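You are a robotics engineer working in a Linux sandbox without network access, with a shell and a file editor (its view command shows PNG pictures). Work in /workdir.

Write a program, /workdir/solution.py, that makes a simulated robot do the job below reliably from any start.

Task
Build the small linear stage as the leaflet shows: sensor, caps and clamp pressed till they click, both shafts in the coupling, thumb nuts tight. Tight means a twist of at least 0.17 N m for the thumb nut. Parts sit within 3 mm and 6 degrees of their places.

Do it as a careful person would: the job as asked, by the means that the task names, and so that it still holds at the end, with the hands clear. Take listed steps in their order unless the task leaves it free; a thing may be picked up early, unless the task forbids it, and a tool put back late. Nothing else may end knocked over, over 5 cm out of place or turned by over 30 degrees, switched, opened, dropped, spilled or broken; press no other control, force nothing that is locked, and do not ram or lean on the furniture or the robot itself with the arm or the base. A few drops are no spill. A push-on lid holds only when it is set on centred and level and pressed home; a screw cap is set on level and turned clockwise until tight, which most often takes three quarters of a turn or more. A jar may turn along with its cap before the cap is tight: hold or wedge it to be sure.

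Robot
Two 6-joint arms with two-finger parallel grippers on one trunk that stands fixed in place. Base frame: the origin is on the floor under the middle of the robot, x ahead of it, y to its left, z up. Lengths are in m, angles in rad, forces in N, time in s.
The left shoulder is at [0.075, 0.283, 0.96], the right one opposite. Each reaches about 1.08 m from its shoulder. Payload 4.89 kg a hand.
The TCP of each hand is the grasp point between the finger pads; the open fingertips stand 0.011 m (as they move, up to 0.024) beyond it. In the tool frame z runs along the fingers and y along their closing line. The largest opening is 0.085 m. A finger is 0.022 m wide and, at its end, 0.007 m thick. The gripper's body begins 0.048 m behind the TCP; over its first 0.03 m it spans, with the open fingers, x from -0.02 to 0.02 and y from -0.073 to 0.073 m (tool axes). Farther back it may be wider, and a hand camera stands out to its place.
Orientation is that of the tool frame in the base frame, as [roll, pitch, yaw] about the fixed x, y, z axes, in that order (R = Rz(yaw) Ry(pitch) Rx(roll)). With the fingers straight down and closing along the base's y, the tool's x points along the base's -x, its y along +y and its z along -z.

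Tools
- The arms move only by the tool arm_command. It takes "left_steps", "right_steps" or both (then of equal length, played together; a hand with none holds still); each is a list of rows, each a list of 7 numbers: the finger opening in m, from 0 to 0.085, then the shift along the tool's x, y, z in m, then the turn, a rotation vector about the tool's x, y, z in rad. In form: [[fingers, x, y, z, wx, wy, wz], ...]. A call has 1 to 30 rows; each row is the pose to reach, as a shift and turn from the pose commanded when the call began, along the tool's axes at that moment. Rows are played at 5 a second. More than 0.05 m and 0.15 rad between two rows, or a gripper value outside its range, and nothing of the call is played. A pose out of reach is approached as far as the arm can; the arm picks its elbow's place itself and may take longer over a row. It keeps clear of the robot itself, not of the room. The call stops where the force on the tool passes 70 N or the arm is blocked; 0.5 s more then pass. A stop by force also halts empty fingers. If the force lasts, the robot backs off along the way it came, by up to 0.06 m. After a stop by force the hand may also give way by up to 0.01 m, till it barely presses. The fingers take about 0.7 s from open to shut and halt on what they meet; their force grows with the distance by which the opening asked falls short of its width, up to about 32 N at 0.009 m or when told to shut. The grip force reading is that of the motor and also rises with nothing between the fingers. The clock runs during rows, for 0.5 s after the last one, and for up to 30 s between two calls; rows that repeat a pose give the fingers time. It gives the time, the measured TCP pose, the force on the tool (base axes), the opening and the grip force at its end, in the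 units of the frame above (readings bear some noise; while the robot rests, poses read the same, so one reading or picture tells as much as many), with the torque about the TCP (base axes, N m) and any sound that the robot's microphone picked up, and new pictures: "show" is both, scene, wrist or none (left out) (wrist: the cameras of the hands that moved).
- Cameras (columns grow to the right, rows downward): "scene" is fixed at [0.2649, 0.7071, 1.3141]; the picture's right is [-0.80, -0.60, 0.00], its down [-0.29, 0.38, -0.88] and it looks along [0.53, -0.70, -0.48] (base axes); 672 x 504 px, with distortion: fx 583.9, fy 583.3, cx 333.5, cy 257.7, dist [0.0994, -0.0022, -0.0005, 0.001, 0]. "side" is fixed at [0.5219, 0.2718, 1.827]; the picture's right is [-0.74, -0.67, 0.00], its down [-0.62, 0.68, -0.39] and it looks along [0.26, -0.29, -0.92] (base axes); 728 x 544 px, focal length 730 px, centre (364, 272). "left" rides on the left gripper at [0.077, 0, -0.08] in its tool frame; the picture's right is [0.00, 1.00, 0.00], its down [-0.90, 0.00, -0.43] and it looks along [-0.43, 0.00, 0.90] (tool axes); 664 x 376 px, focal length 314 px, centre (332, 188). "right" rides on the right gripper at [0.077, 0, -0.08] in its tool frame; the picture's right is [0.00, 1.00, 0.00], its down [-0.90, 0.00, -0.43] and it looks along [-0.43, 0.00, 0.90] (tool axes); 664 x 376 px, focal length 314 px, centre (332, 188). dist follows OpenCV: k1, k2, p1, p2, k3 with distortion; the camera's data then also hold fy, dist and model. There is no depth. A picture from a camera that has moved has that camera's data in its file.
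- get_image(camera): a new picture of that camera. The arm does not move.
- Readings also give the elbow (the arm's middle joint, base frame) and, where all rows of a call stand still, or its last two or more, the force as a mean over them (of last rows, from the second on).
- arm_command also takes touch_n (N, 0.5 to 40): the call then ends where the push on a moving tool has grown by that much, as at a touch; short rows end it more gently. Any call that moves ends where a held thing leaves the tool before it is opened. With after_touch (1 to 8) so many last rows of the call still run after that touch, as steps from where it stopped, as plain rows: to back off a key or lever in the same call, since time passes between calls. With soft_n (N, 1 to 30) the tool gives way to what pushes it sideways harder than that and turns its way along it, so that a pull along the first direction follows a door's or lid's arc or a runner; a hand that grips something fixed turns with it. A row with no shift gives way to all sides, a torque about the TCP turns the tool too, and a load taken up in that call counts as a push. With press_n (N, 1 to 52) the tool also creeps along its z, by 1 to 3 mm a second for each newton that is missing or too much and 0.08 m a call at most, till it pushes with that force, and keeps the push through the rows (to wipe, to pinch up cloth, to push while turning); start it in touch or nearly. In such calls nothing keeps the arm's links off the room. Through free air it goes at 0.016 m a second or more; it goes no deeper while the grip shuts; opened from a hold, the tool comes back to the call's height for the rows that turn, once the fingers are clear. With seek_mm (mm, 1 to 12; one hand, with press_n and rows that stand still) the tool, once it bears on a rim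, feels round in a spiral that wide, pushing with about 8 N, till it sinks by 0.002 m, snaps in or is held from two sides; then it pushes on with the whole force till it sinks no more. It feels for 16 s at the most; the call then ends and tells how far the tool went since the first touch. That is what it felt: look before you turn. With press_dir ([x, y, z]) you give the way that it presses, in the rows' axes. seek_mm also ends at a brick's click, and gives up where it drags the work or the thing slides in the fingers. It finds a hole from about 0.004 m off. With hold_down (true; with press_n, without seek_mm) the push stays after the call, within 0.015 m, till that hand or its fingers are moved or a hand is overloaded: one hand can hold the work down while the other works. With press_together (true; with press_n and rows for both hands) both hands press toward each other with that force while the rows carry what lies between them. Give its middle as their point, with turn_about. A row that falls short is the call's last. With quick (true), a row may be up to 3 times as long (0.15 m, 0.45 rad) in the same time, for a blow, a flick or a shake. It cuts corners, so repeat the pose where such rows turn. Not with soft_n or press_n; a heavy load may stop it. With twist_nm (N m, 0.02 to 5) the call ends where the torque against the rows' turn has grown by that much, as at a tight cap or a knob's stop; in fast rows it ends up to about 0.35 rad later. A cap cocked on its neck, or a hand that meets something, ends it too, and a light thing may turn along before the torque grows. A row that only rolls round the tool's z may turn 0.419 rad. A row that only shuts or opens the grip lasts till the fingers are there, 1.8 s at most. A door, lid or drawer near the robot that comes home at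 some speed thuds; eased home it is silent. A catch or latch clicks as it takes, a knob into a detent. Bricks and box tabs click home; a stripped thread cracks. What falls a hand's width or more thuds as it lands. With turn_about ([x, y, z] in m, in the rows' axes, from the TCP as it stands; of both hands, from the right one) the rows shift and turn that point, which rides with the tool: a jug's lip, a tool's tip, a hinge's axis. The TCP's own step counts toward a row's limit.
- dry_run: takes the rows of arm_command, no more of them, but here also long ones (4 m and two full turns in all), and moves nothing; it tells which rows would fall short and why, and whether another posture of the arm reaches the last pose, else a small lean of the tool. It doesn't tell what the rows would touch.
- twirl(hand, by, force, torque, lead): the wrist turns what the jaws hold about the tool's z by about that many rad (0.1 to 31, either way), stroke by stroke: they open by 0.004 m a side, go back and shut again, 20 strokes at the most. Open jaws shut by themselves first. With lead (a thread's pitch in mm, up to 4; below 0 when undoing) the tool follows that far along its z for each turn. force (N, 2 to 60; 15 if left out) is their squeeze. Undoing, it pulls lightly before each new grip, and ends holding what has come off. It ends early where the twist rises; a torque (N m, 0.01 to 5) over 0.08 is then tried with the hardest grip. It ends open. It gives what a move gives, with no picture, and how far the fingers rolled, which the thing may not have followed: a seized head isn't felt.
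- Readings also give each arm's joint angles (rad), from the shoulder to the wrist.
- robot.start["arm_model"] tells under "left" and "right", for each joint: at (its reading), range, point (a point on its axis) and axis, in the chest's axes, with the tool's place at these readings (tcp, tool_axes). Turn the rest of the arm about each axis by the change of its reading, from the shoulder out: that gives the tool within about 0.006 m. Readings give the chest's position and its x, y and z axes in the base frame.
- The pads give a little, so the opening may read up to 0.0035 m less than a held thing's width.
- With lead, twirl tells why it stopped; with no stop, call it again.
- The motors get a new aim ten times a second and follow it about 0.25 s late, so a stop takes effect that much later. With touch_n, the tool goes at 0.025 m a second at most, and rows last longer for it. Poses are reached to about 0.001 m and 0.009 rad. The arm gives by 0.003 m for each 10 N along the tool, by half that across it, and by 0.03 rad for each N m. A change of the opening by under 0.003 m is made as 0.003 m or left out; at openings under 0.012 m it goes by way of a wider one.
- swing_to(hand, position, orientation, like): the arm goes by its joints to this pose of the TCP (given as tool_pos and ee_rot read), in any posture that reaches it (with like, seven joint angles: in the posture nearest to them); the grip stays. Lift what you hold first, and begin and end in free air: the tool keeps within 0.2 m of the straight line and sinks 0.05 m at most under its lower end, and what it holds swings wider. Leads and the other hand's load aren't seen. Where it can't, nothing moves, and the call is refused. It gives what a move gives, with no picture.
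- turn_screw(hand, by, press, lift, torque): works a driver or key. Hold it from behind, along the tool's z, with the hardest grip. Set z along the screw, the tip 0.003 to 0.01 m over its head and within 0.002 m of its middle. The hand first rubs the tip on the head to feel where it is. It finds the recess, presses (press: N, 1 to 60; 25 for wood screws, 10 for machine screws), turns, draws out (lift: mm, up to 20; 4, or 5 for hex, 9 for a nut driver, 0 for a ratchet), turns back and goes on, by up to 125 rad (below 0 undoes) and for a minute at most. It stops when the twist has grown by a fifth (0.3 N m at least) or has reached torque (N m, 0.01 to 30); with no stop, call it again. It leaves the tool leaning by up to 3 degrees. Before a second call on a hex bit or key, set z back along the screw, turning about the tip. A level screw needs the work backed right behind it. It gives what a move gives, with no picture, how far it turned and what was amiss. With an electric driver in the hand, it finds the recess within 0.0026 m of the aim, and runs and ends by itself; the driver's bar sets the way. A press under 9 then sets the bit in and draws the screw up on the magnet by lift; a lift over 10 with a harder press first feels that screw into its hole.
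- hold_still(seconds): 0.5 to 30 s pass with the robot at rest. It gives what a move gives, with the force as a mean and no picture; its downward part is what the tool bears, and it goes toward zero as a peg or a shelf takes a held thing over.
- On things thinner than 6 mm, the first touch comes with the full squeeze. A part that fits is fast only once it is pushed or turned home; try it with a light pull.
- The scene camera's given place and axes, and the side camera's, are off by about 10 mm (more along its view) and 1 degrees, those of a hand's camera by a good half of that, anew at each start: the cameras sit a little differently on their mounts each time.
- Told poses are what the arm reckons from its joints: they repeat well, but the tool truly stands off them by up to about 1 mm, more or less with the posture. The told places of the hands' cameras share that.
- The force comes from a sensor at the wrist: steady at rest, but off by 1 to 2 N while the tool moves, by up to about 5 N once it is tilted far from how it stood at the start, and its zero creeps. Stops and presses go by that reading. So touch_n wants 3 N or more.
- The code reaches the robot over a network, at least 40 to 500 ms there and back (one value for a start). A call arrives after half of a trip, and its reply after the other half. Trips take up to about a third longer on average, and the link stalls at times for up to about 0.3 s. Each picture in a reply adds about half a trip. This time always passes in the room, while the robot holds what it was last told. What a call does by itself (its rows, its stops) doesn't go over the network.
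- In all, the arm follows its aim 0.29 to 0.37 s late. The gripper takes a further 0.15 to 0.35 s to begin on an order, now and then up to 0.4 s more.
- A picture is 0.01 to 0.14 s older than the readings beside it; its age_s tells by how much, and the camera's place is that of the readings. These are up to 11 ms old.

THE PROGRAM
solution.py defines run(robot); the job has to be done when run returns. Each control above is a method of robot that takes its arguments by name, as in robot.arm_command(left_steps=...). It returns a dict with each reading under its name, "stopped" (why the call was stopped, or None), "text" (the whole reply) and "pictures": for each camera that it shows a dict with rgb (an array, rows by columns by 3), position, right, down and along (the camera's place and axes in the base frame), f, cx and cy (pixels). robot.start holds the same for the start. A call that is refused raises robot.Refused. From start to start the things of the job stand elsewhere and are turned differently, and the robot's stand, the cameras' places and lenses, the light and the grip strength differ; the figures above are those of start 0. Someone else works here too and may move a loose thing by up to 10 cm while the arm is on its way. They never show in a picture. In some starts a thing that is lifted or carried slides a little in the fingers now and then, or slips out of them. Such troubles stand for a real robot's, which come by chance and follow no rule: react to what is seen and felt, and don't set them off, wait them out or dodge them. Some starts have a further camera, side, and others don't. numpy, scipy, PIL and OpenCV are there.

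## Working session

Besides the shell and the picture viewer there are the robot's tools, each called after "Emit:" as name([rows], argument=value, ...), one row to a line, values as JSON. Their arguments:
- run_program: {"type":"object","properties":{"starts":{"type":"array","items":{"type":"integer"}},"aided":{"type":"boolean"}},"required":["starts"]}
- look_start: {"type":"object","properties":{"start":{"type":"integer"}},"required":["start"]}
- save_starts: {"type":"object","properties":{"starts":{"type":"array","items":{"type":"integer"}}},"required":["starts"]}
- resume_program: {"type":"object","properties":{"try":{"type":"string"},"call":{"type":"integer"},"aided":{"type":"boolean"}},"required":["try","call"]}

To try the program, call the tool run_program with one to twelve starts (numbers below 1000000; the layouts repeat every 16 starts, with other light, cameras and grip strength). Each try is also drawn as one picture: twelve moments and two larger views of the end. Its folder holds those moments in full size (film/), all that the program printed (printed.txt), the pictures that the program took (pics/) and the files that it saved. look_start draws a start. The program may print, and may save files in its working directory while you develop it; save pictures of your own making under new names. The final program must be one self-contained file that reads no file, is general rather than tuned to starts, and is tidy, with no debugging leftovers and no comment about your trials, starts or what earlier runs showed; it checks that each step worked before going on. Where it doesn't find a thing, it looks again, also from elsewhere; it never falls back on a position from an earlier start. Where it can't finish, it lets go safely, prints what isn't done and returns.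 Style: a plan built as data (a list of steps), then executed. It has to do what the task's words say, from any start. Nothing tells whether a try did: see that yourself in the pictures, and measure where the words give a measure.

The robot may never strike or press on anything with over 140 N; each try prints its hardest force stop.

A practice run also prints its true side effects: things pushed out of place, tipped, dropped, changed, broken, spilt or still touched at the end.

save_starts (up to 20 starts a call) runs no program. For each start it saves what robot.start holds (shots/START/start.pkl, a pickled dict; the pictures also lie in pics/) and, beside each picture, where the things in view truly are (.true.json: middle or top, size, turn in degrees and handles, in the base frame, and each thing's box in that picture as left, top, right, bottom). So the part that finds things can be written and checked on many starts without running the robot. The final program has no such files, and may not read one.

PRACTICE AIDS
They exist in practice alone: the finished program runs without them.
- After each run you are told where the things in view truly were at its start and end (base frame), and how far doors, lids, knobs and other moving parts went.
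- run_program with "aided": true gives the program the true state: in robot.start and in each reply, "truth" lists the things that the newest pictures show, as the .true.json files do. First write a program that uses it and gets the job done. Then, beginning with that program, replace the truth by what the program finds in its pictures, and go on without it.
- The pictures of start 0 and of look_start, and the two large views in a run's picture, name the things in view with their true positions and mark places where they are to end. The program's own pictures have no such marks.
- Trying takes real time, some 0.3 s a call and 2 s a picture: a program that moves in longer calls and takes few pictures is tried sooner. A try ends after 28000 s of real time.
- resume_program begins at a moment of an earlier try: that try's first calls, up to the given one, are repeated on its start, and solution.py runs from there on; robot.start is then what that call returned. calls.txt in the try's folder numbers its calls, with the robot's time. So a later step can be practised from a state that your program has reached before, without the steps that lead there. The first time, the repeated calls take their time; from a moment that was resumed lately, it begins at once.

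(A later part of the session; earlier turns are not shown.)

```bash
cd /workdir && cat dev/src/50_grasp.py
```

```text
# ---------------------------------------------------------------- picking up and laying down

STOPOVER = 0.8
FLAT = 76 * DEG
IN_FINGERS = np.array([0.0005, 0.0005, 0.0003, 0.004, 0.008, 0.006])
SLID_IN_FINGERS = np.array([0.006, 0.0005, 0.006, 0.01, 0.2, 0.01])


def lean_of(tool):
    return np.arccos(np.clip(-tool[..., 2, 2], -1, 1))


class Hold(NamedTuple):
    """A way to hold a thing: with which hand and grasp and, for the thing at some place, at which tool pose."""
    cost: float
    hand: Hand
    grasp: Grasp
    tool: np.ndarray = None

    @property
    def way(self):
        return self.hand, self.grasp


def choices(cell, grasps):
    return [Hold(grasp.cost, hand, grasp) for grasp in grasps for hand in cell.hands]


def has_room(cell, thing, hold):
    """Whether the hand can come to a hold and shut there without touching anything but the faces that it grips."""
    _, hand, grasp, tool = hold
    return all(cell.free(hand, tool @ pose(-back * Z), grasp.opening, margin, thing)
               for back, margin in ((0, 1.2 * MM), (0.02, 1.2 * MM), (0.05, 3 * MM))) and not any(
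        touches((gripper(grasp.opening - shut), grasp.tool), (thing.kind.shape, pose()), MM) for shut in (0, 6 * MM))


def holds(cell, thing, place, options, lean_cost=1.5, most_lean=62 * DEG):
    """Those of the options that are free and in reach for a thing at this place, cheapest first."""
    poses, found, given = place @ np.array(thing.kind.symmetries), [], set()
    for hand in {option.hand for option in options}:
        own = [option for option in options if option.hand is hand]
        tools = (poses @ np.array([option.grasp.tool for option in own])[:, None]).reshape(-1, 4, 4)
        _, spare, roll, _ = hand.arm.posture(tools)
        costs = lean_cost * lean_of(tools) ** 2 + 0.02 * roll ** 2 + 10 * np.maximum(0.03 - spare, 0)
        for index in np.flatnonzero((lean_of(tools) < most_lean) & (spare > 0.012) & (abs(roll) < 155 * DEG)):
            option = own[index // len(poses)]
            found.append(Hold(option.cost + costs[index], hand, option.grasp, tools[index]))
    for hold in sorted(found, key=first_of):
        if hold.way not in given and has_room(cell, thing, hold):
            given.add(hold.way)
            yield hold


def far_holds(cell, thing):
    """A few holds on a thing that is hard to get at. They are askew to its faces, and do for bringing it nearer."""
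    kind, grasps = thing.kind, []
    for grasp, cant, skew in product(kind.grasps, np.arange(-5, 6) * 7 * DEG, np.arange(-5, 6) * 7 * DEG):
        if lean_of(thing.place @ grasp.tool) < 80 * DEG and np.hypot(cant, skew) < min(0.012 / grasp.width, 0.65):
            askew = grasp.askew(cant, skew)
            swing = thing.place[2, :3] @ np.cross(grasp.tool[:3, 1], askew.tool[:3, 1])
            if abs(swing) * kind.shape.radius < 0.02:
                grasps.append(askew)
    return holds(cell, thing, thing.place, choices(cell, grasps), most_lean=FLAT)


def start_holds(cell, thing):
    """The holds on a thing where it lies, leaving out those that are much like one that has failed."""
    def fresh(hold):
        return not any(gap(hold.tool, miss)[0] < 8 * MM and abs(np.diag(miss[:3, :3].T @ hold.tool[:3, :3])).min() > 0.93
                       for miss in cell.misses)

    return (list(filter(fresh, holds(cell, thing, thing.place, choices(cell, thing.kind.grasps))))
            or list(islice(filter(fresh, far_holds(cell, thing)), 12)))


def clear_spots(cell, thing):
    """A few well separated places on the table with much room round them."""
    low, high = cell.top
    grid = np.stack(np.meshgrid(np.arange(low[0] + 0.07, low[0] + 0.3, 0.02), np.arange(low[1] + 0.1, high[1] - 0.1, 0.02),
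                                TABLE_Z + 4 * MM), -1).reshape(-1, 3)
    room = np.min([shape.distance(carry(inverse(place), grid)) for shape, place in cell.bodies(thing)], 0)
    room = np.minimum(room, grid[:, 0] - low[0])
    spots = []
    for index in np.argsort(abs(grid[:, 1]) / 20 - np.minimum(room, 0.1)):
        if room[index] > 0.04 and all(np.linalg.norm(grid[index] - spot) > 0.1 for spot in spots):
            spots.append(grid[index])
    return [spot * (1, 1, 0) for spot in spots[:7]]


def stops(cell, thing, turn):
    """The poses at which a thing, turned so, can lie on a clear spot."""
    for spot, yaw in product(clear_spots(cell, thing), range(0, 360, 30)):
        stop = pose(spot, yaw * DEG * Z) @ thing.kind.resting(turn)
        if not any(touches((thing.kind.shape, stop), body, 0.02) for body in cell.bodies(thing)):
            yield stop


def stopovers(cell, thing, turn, starts, ends):
    """The ways to lay a thing down, turned so, and take it anew: (cost, the first hold, the tool pose at the stop)."""
    for stop in stops(cell, thing, turn):
        for down in islice(holds(cell, thing, stop, starts, most_lean=FLAT), 1):
            onward = next((hold.cost for hold in holds(cell, thing, stop, ends)), 20)
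            way = gap(thing.place, stop)[0] + gap(stop, ends[0].tool)[0] - gap(thing.place, ends[0].tool)[0]
            start = next(start for start in starts if start.way == down.way)
            yield STOPOVER + down.cost + onward + way, start, down.tool


def plan_grasp(cell, thing, ends):
    """The hold to take a thing with to come to one of the end holds, and the tool pose at a stopover, if need be."""
    starts = start_holds(cell, thing)
    plans = [(start.cost + end.cost, start, None) for start, end in product(starts, ends) if start.way == end.way]
    if all(cost > STOPOVER + ends[0].cost for cost, *_ in plans):
        plans += stopovers(cell, thing, UPRIGHT, starts, ends)
    if starts and not plans:
        righting = {hold.way: hold._replace(cost=hold.grasp.cost) for stop in islice(stops(cell, thing, UPRIGHT), 6)
                    for hold in holds(cell, thing, stop, choices(cell, thing.kind.grasps), most_lean=FLAT)}
        for turn in thing.kind.tumbles if righting else ():
            plans += stopovers(cell, thing, turn, starts, list(righting.values()))
    return min(plans, key=first_of, default=(0, None, None))[1:]


def fingertip_poses(cell, thing):
    """The (hand, tool pose) pairs at which the shut fingertips would bear on a thing's top, the steepest first."""
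    shape, place = thing.body
    eye = carry(place, (shape.low + shape.high) / 2) + 0.2 * Z
    top = eye - Z * min(shape.cast(carry(inverse(place), eye), -place[2:3, :3])[0][0], 0.2)
    for lean, yaw, hand in product(range(0, 76, 15), (0, 30, -30, 60, -60, 90, -90, 135, -135), cell.hands):
        tool = downward((0, 0, 0), yaw * DEG, -lean * DEG * Y)
        corners = carry(tool, gripper(0).corners)
        yield hand, shifted(tool, top - corners[corners[:, 2] < corners[:, 2].min() + 0.3 * MM].mean(0))


def drag_clear(cell, thing):
    """Drags a thing that no grasp gets at toward a place where one does, with the fingertips pressed on its top."""
    options = choices(cell, thing.kind.grasps)
    for shift in (length * way for length in (0.025, 0.05, 0.1, 0.16) for way in SIDEWAYS):
        if cell.bumps(thing, [shift]) or not any(holds(cell, thing, shifted(thing.place, 0.7 * shift), options)):
            continue
        for hand, tool in fingertip_poses(cell, thing):
            if all(cell.free(hand, shifted(tool, way), 0, MM, thing) for way in (0.012 * Z, 0, shift / 2, shift)):
                hand.grip = 0
                cell.travel(hand, shifted(tool, 0.012 * Z))
                hand.push(-0.018 * Z, 4)
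                hand.play(hand.route([shifted(hand.aim, shift)], np.linalg.norm(shift) / 24), press_n=4 + thing.kind.heft,
                          press_dir=(-hand.aim[2, :3]).tolist())
                thing.place = shifted(thing.place, shift)
                return hand.move(shifted(hand.aim, 0.012 * Z))
    raise Trouble(f"no hand gets at the {thing.kind.name}")


def take_hold(cell, thing, hold):
    """Shuts the fingers on a thing, after a last look at it from just above."""
    _, hand, grasp, tool = hold
    shape, held = thing.kind.shape, inverse(tool) @ thing.place
    hand.grip = grasp.opening
    cell.travel(hand, shifted(tool, -0.05 * tool[:3, 2]))
    views, others = [hand.look()], cell.bodies(thing)
    place = fit(*thing.body, views, others)
    if judge(shape, place, views, others) < 0.25 or gap(place, thing.place)[0] > 5 * MM:
        raise Trouble(f"the {thing.kind.name} is no longer where it was")
    thing.place = shifted(thing.place, (place[:3, 3] - thing.place[:3, 3]) * (1, 1, 0))
    tool = thing.place @ inverse(held)
    hand.move(shifted(tool, -0.045 * tool[:3, 2]))
    if hand.edge_to(tool[:3, 3], 6):
        hand.set_grip(0)
    if not -3.5 * MM < hand.opening - grasp.width < 3.5 * MM + grasp.slack or hand.grip:
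        cell.misses.append(tool)
        hand.release()
        raise Trouble(f"the fingers did not close on the {thing.kind.name} as they should")
    hand.load = thing
    hand.taken = hand.held = shifted(inverse(grasp.tool), (inverse(hand.tool) @ tool)[:3, 3] * (1, 0, 1))


def withdraw(hand, shift):
    """Draws the load away gently, and lets go of one that holds fast or takes something else along."""
    start, name = hand.aim[:3, 3], hand.load.kind.name
    if not hand.edge_to(start + shift, 7) or hand.burden - hand.free_burden > 3 + hand.load.kind.heft:
        hand.edge_to(start, 10)
        hand.release()
        raise Trouble(f"the {name} is stuck")


def lift(cell, hand):
    """Lifts the load, after drawing it out from under whatever lies over it."""
    ways = [[0.025 * Z]] + [[length * way + 0.5 * MM * Z, 0.025 * Z] for length in (0.012, 0.024) for way in SIDEWAYS]
    ways = ways if cell.bumps(hand.load, ways[0]) else ways[:1]
    for shift in min(ways, key=lambda way: cell.bumps(hand.load, way)):
        withdraw(hand, shift)


def measure_load(cell, hand, view):
    """Measures how the load sits in the fingers: as it was taken, unless the view shows that it has slid."""
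    shape, others, axes = hand.load.kind.shape, cell.bodies(hand.load), hand.tool[:3, :3]
    place = fit(shape, hand.tool @ hand.taken, [view], others, IN_FINGERS, axes)
    unmoved = np.less(gap(place, hand.tool @ hand.taken), (1.7 * MM, 2.5 * DEG)).all()
    found = [(judge(shape, place, [view], others) + (0.15 if unmoved else -0.15), place)]
    for x, z, turn in ((0, 0, 0), *product((0, -5, 5), (0, 5), (0, -12, 12))):
        start = hand.tool @ nudged(hand.held, np.array([x * MM, 0, z * MM, 0, turn * DEG, 0]))
        place = fit(shape, start, [view], others, SLID_IN_FINGERS, axes, reach=10)
        found.append((judge(shape, place, [view], others), place))
        if max(found, key=first_of)[0] > 0.6:
            break
    hand.load.place = max([(0.3, hand.tool @ hand.held), *found], key=first_of)[1]
    hand.held = inverse(hand.tool) @ hand.load.place


def lower(hand, place, force):
    """Pushes the load down toward a place with this force. Returns how high over it the load stays."""
    hand.push((place[2, 3] - hand.load.place[2, 3] - force * GIVE - 4 * MM) * Z, force)
    return hand.load.place[2, 3] - place[2, 3]


def set_down(hand, place):
    """Lets the load down onto a place, past what rubs on the way. Returns whether it got there."""
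    heights = [np.inf, np.inf]
    for force in (4, 8, 12, 16):
        heights.append(lower(hand, place, force))
        if heights[-1] < 2.8 * MM or heights[-1] > heights[-3] - 0.6 * MM:
            break
    return heights[-1] < 4.2 * MM


def lay_down(cell, hand, place):
    """Sets the load down at a place on the table and lets go."""
    thing = hand.load
    cell.travel(hand, shifted(place, 0.03 * Z) @ inverse(hand.held))
    measure_load(cell, hand, hand.look())
    hand.move(shifted(place, 0.01 * Z) @ inverse(hand.held))
    set_down(hand, place)
    hand.release()
    thing.place = place


def lay_aside(cell, hand):
    """Lays the load down, much as it is held, at the nearest clear spot."""
    thing, kind, options = hand.load, hand.load.kind, []
    for cost, turn in ((0, UPRIGHT), *[(1, tumble) for tumble in kind.tumbles], (2, turn_of(thing.place))):
        for stop in stops(cell, thing, turn):
            tool = min((stop @ symmetry @ inverse(hand.held) for symmetry in kind.symmetries), key=lean_of)
            drop = max(TABLE_Z + 0.1 * MM - lowest(gripper(hand.opening), tool), 0)
            options.append((cost + np.dot(gap(tool, hand.aim), (1, 0.2)) + lean_of(tool) + 200 * drop, shifted(tool, drop * Z)))
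    for _, tool in sorted(options, key=first_of):
        if cell.free(hand, tool, hand.opening + SPARE_OPENING, 0, thing):
            return lay_down(cell, hand, tool @ hand.held)
    raise Trouble(f"there is no room to lay down the {kind.name}")


def fetch(cell, thing, ends):
    """Grips a thing with one of these holds, first dragging it or laying it down elsewhere where need be."""
    for _ in range(7):
        cell.find(thing)
        hold, stop = plan_grasp(cell, thing, ends)
        if hold is None:
            drag_clear(cell, thing)
            continue
        take_hold(cell, thing, hold)
        if stop is None:
            return hold.hand
        lift(cell, hold.hand)
        lay_down(cell, hold.hand, stop @ inverse(hold.grasp.tool))
    raise Trouble(f"the {thing.kind.name} could not be taken the right way")
```

```bash
cd /workdir && cat dev/src/40_cell.py dev/src/30_arm.py
```

```text
# ---------------------------------------------------------------- the table and the ways across it

SURE = 0.4
CRUISE = TABLE_Z + 0.1
DETOURS = np.array([(0, 0, 0), (-10, 0, 0), (-22, 0, 0), (-3, 5, 0), (-3, -5, 0), (-16, 9, 0), (-16, -9, 0)]) / 100
LOOKOUTS = {"right": ((0.70, -0.55, 0), (0.86, -0.50, 12), (0.80, -0.17, 12), (0.68, -0.15, 0)),
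            "left": ((0.68, 0.33, 0), (0.84, 0.40, 12), (0.80, 0.10, 12))}


def lowest(shape, place):
    return carry(place, shape.corners)[:, 2].min()


class Cell:
    """The two hands and what is known of the things on the table. misses are tool poses at which a grasp failed."""

    def __init__(self, robot, parts):
        self.hands = [Hand(robot, name) for name in LOOKOUTS]
        self.things = {name: Thing(KINDS[name.split()[-1]]) for name in ("bed", "leaflet", "rest", *parts)}
        self.bed = self.things["bed"]
        self.top, self.misses = None, []

    def bodies(self, *but):
        """The (shape, pose) pairs of the things whose places are known."""
        known = [thing for thing in self.things.values() if thing.place is not None and not thing.doubted]
        return [thing.body for thing in known if thing not in but]

    def stage(self, *but):
        """The bed and the parts that are fitted to it, as one shape."""
        parts = [thing for thing in self.things.values() if thing.seat is not None and thing not in but]
        return Shape(*BED.prisms, *[prism.moved(part.seat) for part in parts for prism in part.kind.shape.prisms])

    def join(self, thing, seat):
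        """Notes a part as one with the bed, at this pose on it."""
        thing.place, thing.seat = None, seat
        self.bed.kind = replace(self.bed.kind, shape=self.stage())

    def separate(self, thing):
        """Notes a part as loose."""
        if thing.seat is not None:
            thing.place, thing.seat = self.bed.place @ thing.seat, None
            self.bed.kind = replace(self.bed.kind, shape=self.stage())

    @property
    def lookers(self):
        """The hands to look with: one that holds something stays over the table."""
        return [hand for hand in self.hands if hand.load] or self.hands

    def free(self, hand, tool, opening, margin, *but):
        """Whether the hand reaches this pose and stays that far from the table and the things."""
        if not hand.arm.reaches(tool) or lowest(gripper(opening), tool) < TABLE_Z + margin:
            return False
        wrist = hand.arm.posture(tool)[3]
        return wrist[:, 2].min() > TABLE_Z + 0.09 and not any(
            touches((gripper(opening), tool), (shape, place), margin)
            or shape.distance(carry(inverse(place), wrist)).min() < 0.065 + 2 * margin for shape, place in self.bodies(*but))

    def bumps(self, thing, shifts):
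        """How often a thing would be inside others, looked at every few mm of these shifts, one after another."""
        place, count = thing.place, 0
        for shift in shifts:
            parts = int(np.linalg.norm(shift) / (4 * MM))
            for _ in range(parts):
                place = shifted(place, shift / parts)
                count += any(touches((thing.kind.shape, place), body, -1.5 * MM) for body in self.bodies(thing))
        return count

    def passable(self, hand, goals):
        """Whether the hand and its load get through these goals; the room they need shrinks toward both ends."""
        for tool in hand.route(goals, 0.015):
            margin = min(0.012, 0.25 * min(gap(tool, end)[0] for end in (hand.aim, goals[-1])) - 0.01)
            if not self.free(hand, tool, max(hand.grip, hand.opening), margin, hand.load):
                return False
            if hand.load and any(touches((hand.load.kind.shape, tool @ hand.held), body, margin)
                                 for body in self.bodies(hand.load)):
                return False
        return True

    def raised(self, hand, tool, height=CRUISE, most=1.0):
        """A pose lifted, by so much at most, till hand and load are at this height, and drawn back into reach."""
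        bottom = lowest(gripper(hand.opening), tool)
        if hand.load:
            bottom = min(bottom, lowest(hand.load.kind.shape, tool @ hand.held))
        tool = shifted(tool, np.clip(height - bottom, 0, most) * Z)
        inward = unit((hand.arm.base - hand.arm.posture(tool)[3][0]) * (1, 1, 0))
        return shifted(tool, inward * 1.2 * max(0.011 - hand.arm.posture(tool)[1], 0))

    def travel(self, hand, goal):
        """Parks the other hand, and takes this one up, across and down to the goal; failing that, it feels its way up."""
        for other in self.hands:
            if other is not hand and goal is not hand.home and gap(other.aim, other.home)[0] > 0.02:
                self.travel(other, other.home)
        detours = sorted(product(DETOURS, repeat=2), key=np.linalg.norm)
        for (first, second), height in product(detours, (CRUISE, CRUISE + 0.05)):
            goals = [self.raised(hand, hand.aim, height, 0.03), self.raised(hand, shifted(hand.aim, first), height),
                     self.raised(hand, shifted(goal, second), height), self.raised(hand, goal, height, 0.03), goal]
            if self.passable(hand, goals):
                return hand.move(*goals, step=0.025 if hand.load else 0.04)
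        hand.grip = hand.grip and hand.opening
        hand.edge_to(self.raised(hand, hand.aim, CRUISE + 0.1, 0.05)[:3, 3], 8)
        raise Trouble(f"the {hand.name} hand finds no free way")

    def look_from(self, hand, tool):
        hand.grip = hand.grip if hand.load else OPEN
        self.travel(hand, tool)
        return hand.look()

    def look_at(self, shape, place, round_by=0.0):
        """A view of a shape's place from near by."""
        middle = carry(place, (shape.low + shape.high) / 2)
        hands = sorted(self.lookers, key=lambda hand: np.linalg.norm(middle - hand.arm.base))
        for farther, hand, yaw, lean in product((0, 0.06, 0.14), hands, (0, -30, 30), range(0, 40, 8)):
            tool = downward(middle, yaw * DEG + round_by, -lean * DEG * Y)
            camera = tool @ hand.mount
            tool = shifted(tool, middle - camera[:3, 3] - (0.21 + 0.4 * shape.radius + farther) * camera[:3, 2])
            if self.free(hand, tool, OPEN, 0.015, hand.load):
                return self.look_from(hand, tool)
        raise Trouble("there is no free place to look from")

    def look_round(self, hand):
        """The views from all of a hand's lookouts."""
        return [self.look_from(hand, downward((x, y, TABLE_Z + 0.32), 0, -lean * DEG * Y))
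                for x, y, lean in LOOKOUTS[hand.name]]

    def sighted(self, thing, place, views):
        """Notes where the views show a thing. It keeps its way up, unless it has fallen and they show otherwise."""
        def merit(way):
            kept = way[:3, 2] @ (Z if thing.place is None else thing.place[:3, 2])
            return kept + thing.fell * edges_borne_out(thing.kind.shape, way, views, self.bodies(thing))

        thing.place = max((place, place @ DOWN), key=merit) if thing.kind.two_faced else place
        thing.doubted = False

    def spot(self, thing, views, within=2.0):
        """Searches the views for a thing, lying any way, near its last place. Returns whether it was found."""
        kind, others = thing.kind, self.bodies(thing)

        def region(reach):
            return self.top if thing.place is None else np.clip(thing.place[:2, 3] + [[-reach], [reach]], *self.top)

        found = [(SURE, None)] + detect(kind, [kind.resting(floor=floor) for floor in {kind.floor, 0.0}], views,
                                        region(within), others)
        if max(found, key=first_of)[0] < kind.plain or thing.doubted:
            found += detect(kind, [kind.resting(turn) for turn in kind.tumbles], views, region(within), others)
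        if max(found, key=first_of)[0] < kind.plain and len(views) > 1 and thing.place is not None and thing is not self.bed:
            ground = Shape(box(TABLE, *np.transpose(self.top) / MM, (-20, -1)), box(GREY, both(2000), both(2000), (-30, -20)))
            fallen = detect_fallen(kind, views, region(0.17 + kind.shape.radius), [*others, (ground, pose(TABLE_Z * Z))])
            found += [(0.8 * score + 0.2 * SURE, place) for score, place in fallen]
        _, place = max(found, key=first_of)
        if place is not None:
            self.sighted(thing, place, views)
        return place is not None

    def survey(self):
        """Finds the table, the things on it and the true places of the hands' cameras."""
        views = {hand: self.look_round(hand) for hand in self.hands}
        everything = sum(views.values(), [])
        for hand in self.hands:
            find_pads(hand, views[hand])
            calibrate(hand, views[hand], [])
        self.top = table_top(everything)
        things = sorted(self.things.values(), key=lambda thing: list(KINDS).index(thing.kind.name))
        steady = [thing for thing in things if self.spot(thing, everything) and thing.kind.shape is not LEAFLET]
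        for hand in self.hands:
            calibrate(hand, views[hand], steady)
        for thing in things:
            if thing.place is None:
                any(self.spot(thing, [view]) for view in reversed(everything))

    def review(self, view, *but):
        """Looks for each loose thing that this view should show, and does not, near where it was."""
        for thing in self.things.values():
            if thing.place is None or thing in but or thing.kind.shape is LEAFLET:
                continue
            shape, others = thing.kind.shape, self.bodies(thing)
            if any(edge.share > 0.4 for edge in outlines([view], *thing.body, others)):
                if judge(shape, fit(*thing.body, [view], others), [view], others) < 0.25:
                    self.spot(thing, [view], within=0.13)

    def inspect(self, thing):
        """Looks for a thing at its last place from near by, and from three sides if in doubt. Returns whether it was found."""
        for _ in range(3):
            last, views = thing.place, []
            for turn in (0, 70, -70):
                views.append(self.look_at(*thing.body, turn * DEG))
                self.review(views[-1], thing, views[-1].hand.load)
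                score, place = best_way_round(thing.kind, last, views, self.bodies(thing))
                if score > thing.kind.plain and not thing.doubted:
                    self.sighted(thing, place, views)
                    return True
            if not self.spot(thing, views, within=0.3):
                break
            if gap(last, thing.place)[0] < 0.03:
                return True
        return False

    def find(self, thing):
        """Finds a loose thing: where it was last, else from the lookouts."""
        if thing.place is None or not self.inspect(thing):
            if not any(self.spot(thing, self.look_round(hand)) and self.inspect(thing) for hand in self.lookers):
                raise Trouble(f"the {thing.kind.name} is nowhere to be seen")


# ---------------------------------------------------------------- arms

GIVE = 0.6 * MM
PLAY = np.repeat([0.6 * MM, 0.3 * DEG], 3)
CLICKS, POP = ("snap", "click"), "pop"


class Arm:
    """An arm's geometry, in the posture that it has at the start."""

    def __init__(self, model, chest):
        points, axes = np.array(model["point"]) + chest, np.array(model["axis"])
        tcp, across = np.array(model["tcp"]) + chest, axes[1]
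        self.base = points[0]
        self.upper, self.fore = (np.linalg.norm(np.cross(points[a] - points[b], across)) for a, b in ((3, 1), (4, 3)))
        self.hand = np.linalg.norm(np.cross(tcp - points[5], axes[5]))
        wrist = points[5] + axes[5] * (axes[5] @ (tcp - points[5]))
        self.wrist = np.linalg.norm(np.cross(wrist - points[4], across))
        self.aside = (wrist - self.base) @ across

    def posture(self, tool):
        """For one tool pose or many: the arm's heading, spare reach, last joint's roll and wrist joints' places."""
        third = tool[..., :3, 3] - self.hand * tool[..., :3, 2]
        x, y, _ = (third - self.base).T
        heading = np.arctan2(y, x) - np.arcsin(np.clip(self.aside / np.hypot(x, y), -1, 1))
        across = np.array([-np.sin(heading), np.cos(heading), 0 * heading]).T
        ahead = unit(np.cross(tool[..., :3, 2], across))
        second = third - self.wrist * ahead
        first = second - self.aside * across
        spare = self.upper + self.fore - np.linalg.norm(first - self.base, axis=-1)
        roll = np.arctan2(-np.sum(tool[..., :3, 1] * ahead, -1), -np.sum(tool[..., :3, 0] * ahead, -1))
        return heading, spare, roll, np.array([first, second, third])

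    def reaches(self, tool):
        _, spare, roll, _ = self.posture(tool)
        return spare > 0.005 and abs(roll) < 165 * DEG

    def split(self, tool):
        """A tool pose as the arguments of downward(), with the yaw counted the way that the wrist can turn."""
        heading = self.posture(tool)[0]
        *_, z, w = Rotation.from_matrix((tool @ inverse(DOWN))[:3, :3]).as_quat()
        yaw = heading + (2 * np.arctan2(z, w) - heading + np.pi) % (2 * np.pi) - np.pi
        return np.r_[tool[:3, 3], yaw, turn_of(pose(turn=-yaw * Z) @ tool @ inverse(DOWN))]


class Hand:
    """One arm's motions, readings and camera.

    aim is the commanded pose of the tool and tool the measured one. load is the thing in the fingers;
    taken and held are its poses in the tool's frame, as it was gripped and as it was last seen.
    burden is the downward force on the tool, and free_burden what that last was in free air.
    """

    def __init__(self, robot, name):
        self.robot, self.name = robot, name
        self.arm = Arm(robot.start["arm_model"][name], np.array(robot.start["chest position"]))
        self.home = downward((0.55, 1.25 * self.arm.base[1], TABLE_Z + 0.3))
        self.mount = self.table_colour = None
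        self.grip = OPEN
        self.load = self.taken = self.held = None
        self.note(robot.start)
        self.look()
        self.aim, self.free_burden = self.tool, self.burden

    def note(self, reply):
        """Takes the readings from a reply."""
        self.tool = pose(reply[f"{self.name}_tool_pos"], Rotation.from_euler("xyz", reply[f"{self.name}_ee_rot"]).as_rotvec())
        self.opening = reply[f"{self.name}_grip_width"]
        self.stopped = reply.get("stopped") or ""
        self.burden = -reply[f"{self.name}_wrist_force"][2]
        if self.load:
            self.load.place = self.tool @ self.held
            for sound in str(reply.get("heard")).split(", "):
                if sound in (*CLICKS, POP):
                    self.load.sound = sound

    def order(self, control, **arguments):
        try:
            reply = control(**arguments)
        except self.robot.Refused as refusal:
            raise Trouble(f"the {self.name} arm refused an order: {refusal}") from refusal
        self.note(reply)
        return reply

    def look(self):
        picture = self.robot.get_image(camera=self.name)["pictures"][self.name]
        if self.mount is None:
            axes = Rotation.from_matrix(np.c_[picture["right"], picture["down"], picture["along"]])
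            self.mount = inverse(self.tool) @ pose(picture["position"], axes.as_rotvec())
        return View(self, picture, self.tool, self.opening)

    def play(self, poses, **options):
        """Plays tool poses as the rows of one call. Returns whether the call was stopped."""
        steps = [inverse(self.aim) @ goal for goal in poses]
        rows = [[float(value) for value in (self.grip, *step[:3, 3], *turn_of(step))] for step in steps]
        self.order(self.robot.arm_command, **{f"{self.name}_steps": rows}, **options)
        if "on the row's line" in self.stopped:
            way = unit(poses[-1][:3, 3] - self.aim[:3, 3])
            nearest = min(poses, key=lambda row: gap(row, self.tool))
            self.aim = shifted(nearest, way * (way @ (self.tool[:3, 3] - nearest[:3, 3])))
        else:
            self.aim = self.tool if self.stopped or "press_n" in options else poses[-1]
        if self.load and (self.opening < 5 * MM or "left the tool" in self.stopped):
            lost, self.load = self.load, None
            lost.place, lost.fell = shifted(lost.place, (lost.kind.resting()[2, 3] - lost.place[2, 3]) * Z), True
            raise Trouble(f"the {lost.kind.name} slipped out of the fingers")
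        return bool(self.stopped)

    def route(self, goals, step):
        """The poses, a row apart, on the straight legs through these goals."""
        poses, start = [], self.arm.split(self.aim)
        for goal in goals:
            change = self.arm.split(goal) - start
            turn = abs(change[3]) + np.linalg.norm(change[4:])
            count = int(max(np.linalg.norm(change[:3]) / step, turn / 0.14)) + 1
            for share in np.arange(1, count + 1) / count:
                row = start + share * change
                poses.append(downward(row[:3], row[3], row[4:]))
            start = start + change
        return poses

    def move(self, *goals, step=0.012):
        """Moves through the goals, in free air, and corrects the reckoned aim by where the tool comes to rest."""
        poses = self.route(goals, step)
        for first in range(0, len(poses), 24):
            stretch = poses[first:first + 24]
            if self.play(stretch + stretch[-1:]):
                raise Trouble(f"the {self.name} arm was stopped: {self.stopped}")
            error = np.r_[self.tool[:3, 3] - self.aim[:3, 3], turn_of(self.tool @ inverse(self.aim))]
            self.aim, self.free_burden = nudged(self.aim, error - 0.7 * np.clip(error, -PLAY, PLAY)), self.burden

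    def push(self, shift, force, step=1.5 * MM):
        """Moves straight until the push has grown by this force, and eases off there. Returns whether it has."""
        count = min(int(np.linalg.norm(shift) / step) + 1, 30)
        return self.play([shifted(self.aim, shift * (row + 1) / count) for row in range(count)], touch_n=force)

    def edge_to(self, point, force):
        """Moves straight to a point, unless something resists with this force twice. Returns whether it got there."""
        return not all(self.push(point - self.aim[:3, 3], force, step=4 * MM) for _ in range(2))

        self.grip = min(opening, OPEN)
        self.play([self.aim])

    def twirl(self, **arguments):
        """Turns what is between the fingers about the tool's axis. Returns how far the fingers rolled."""
        reply = self.order(self.robot.twirl, hand=self.name, force=20, **arguments)
        self.aim, self.grip = self.tool, self.opening
        return reply["fingers rolled"]

    def release(self):
        """Opens the fingers a little and draws them back."""
        self.load = None
        self.set_grip(self.grip or self.opening + 9 * MM)
        self.move(shifted(self.aim, -0.035 * self.aim[:3, 2]))
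```

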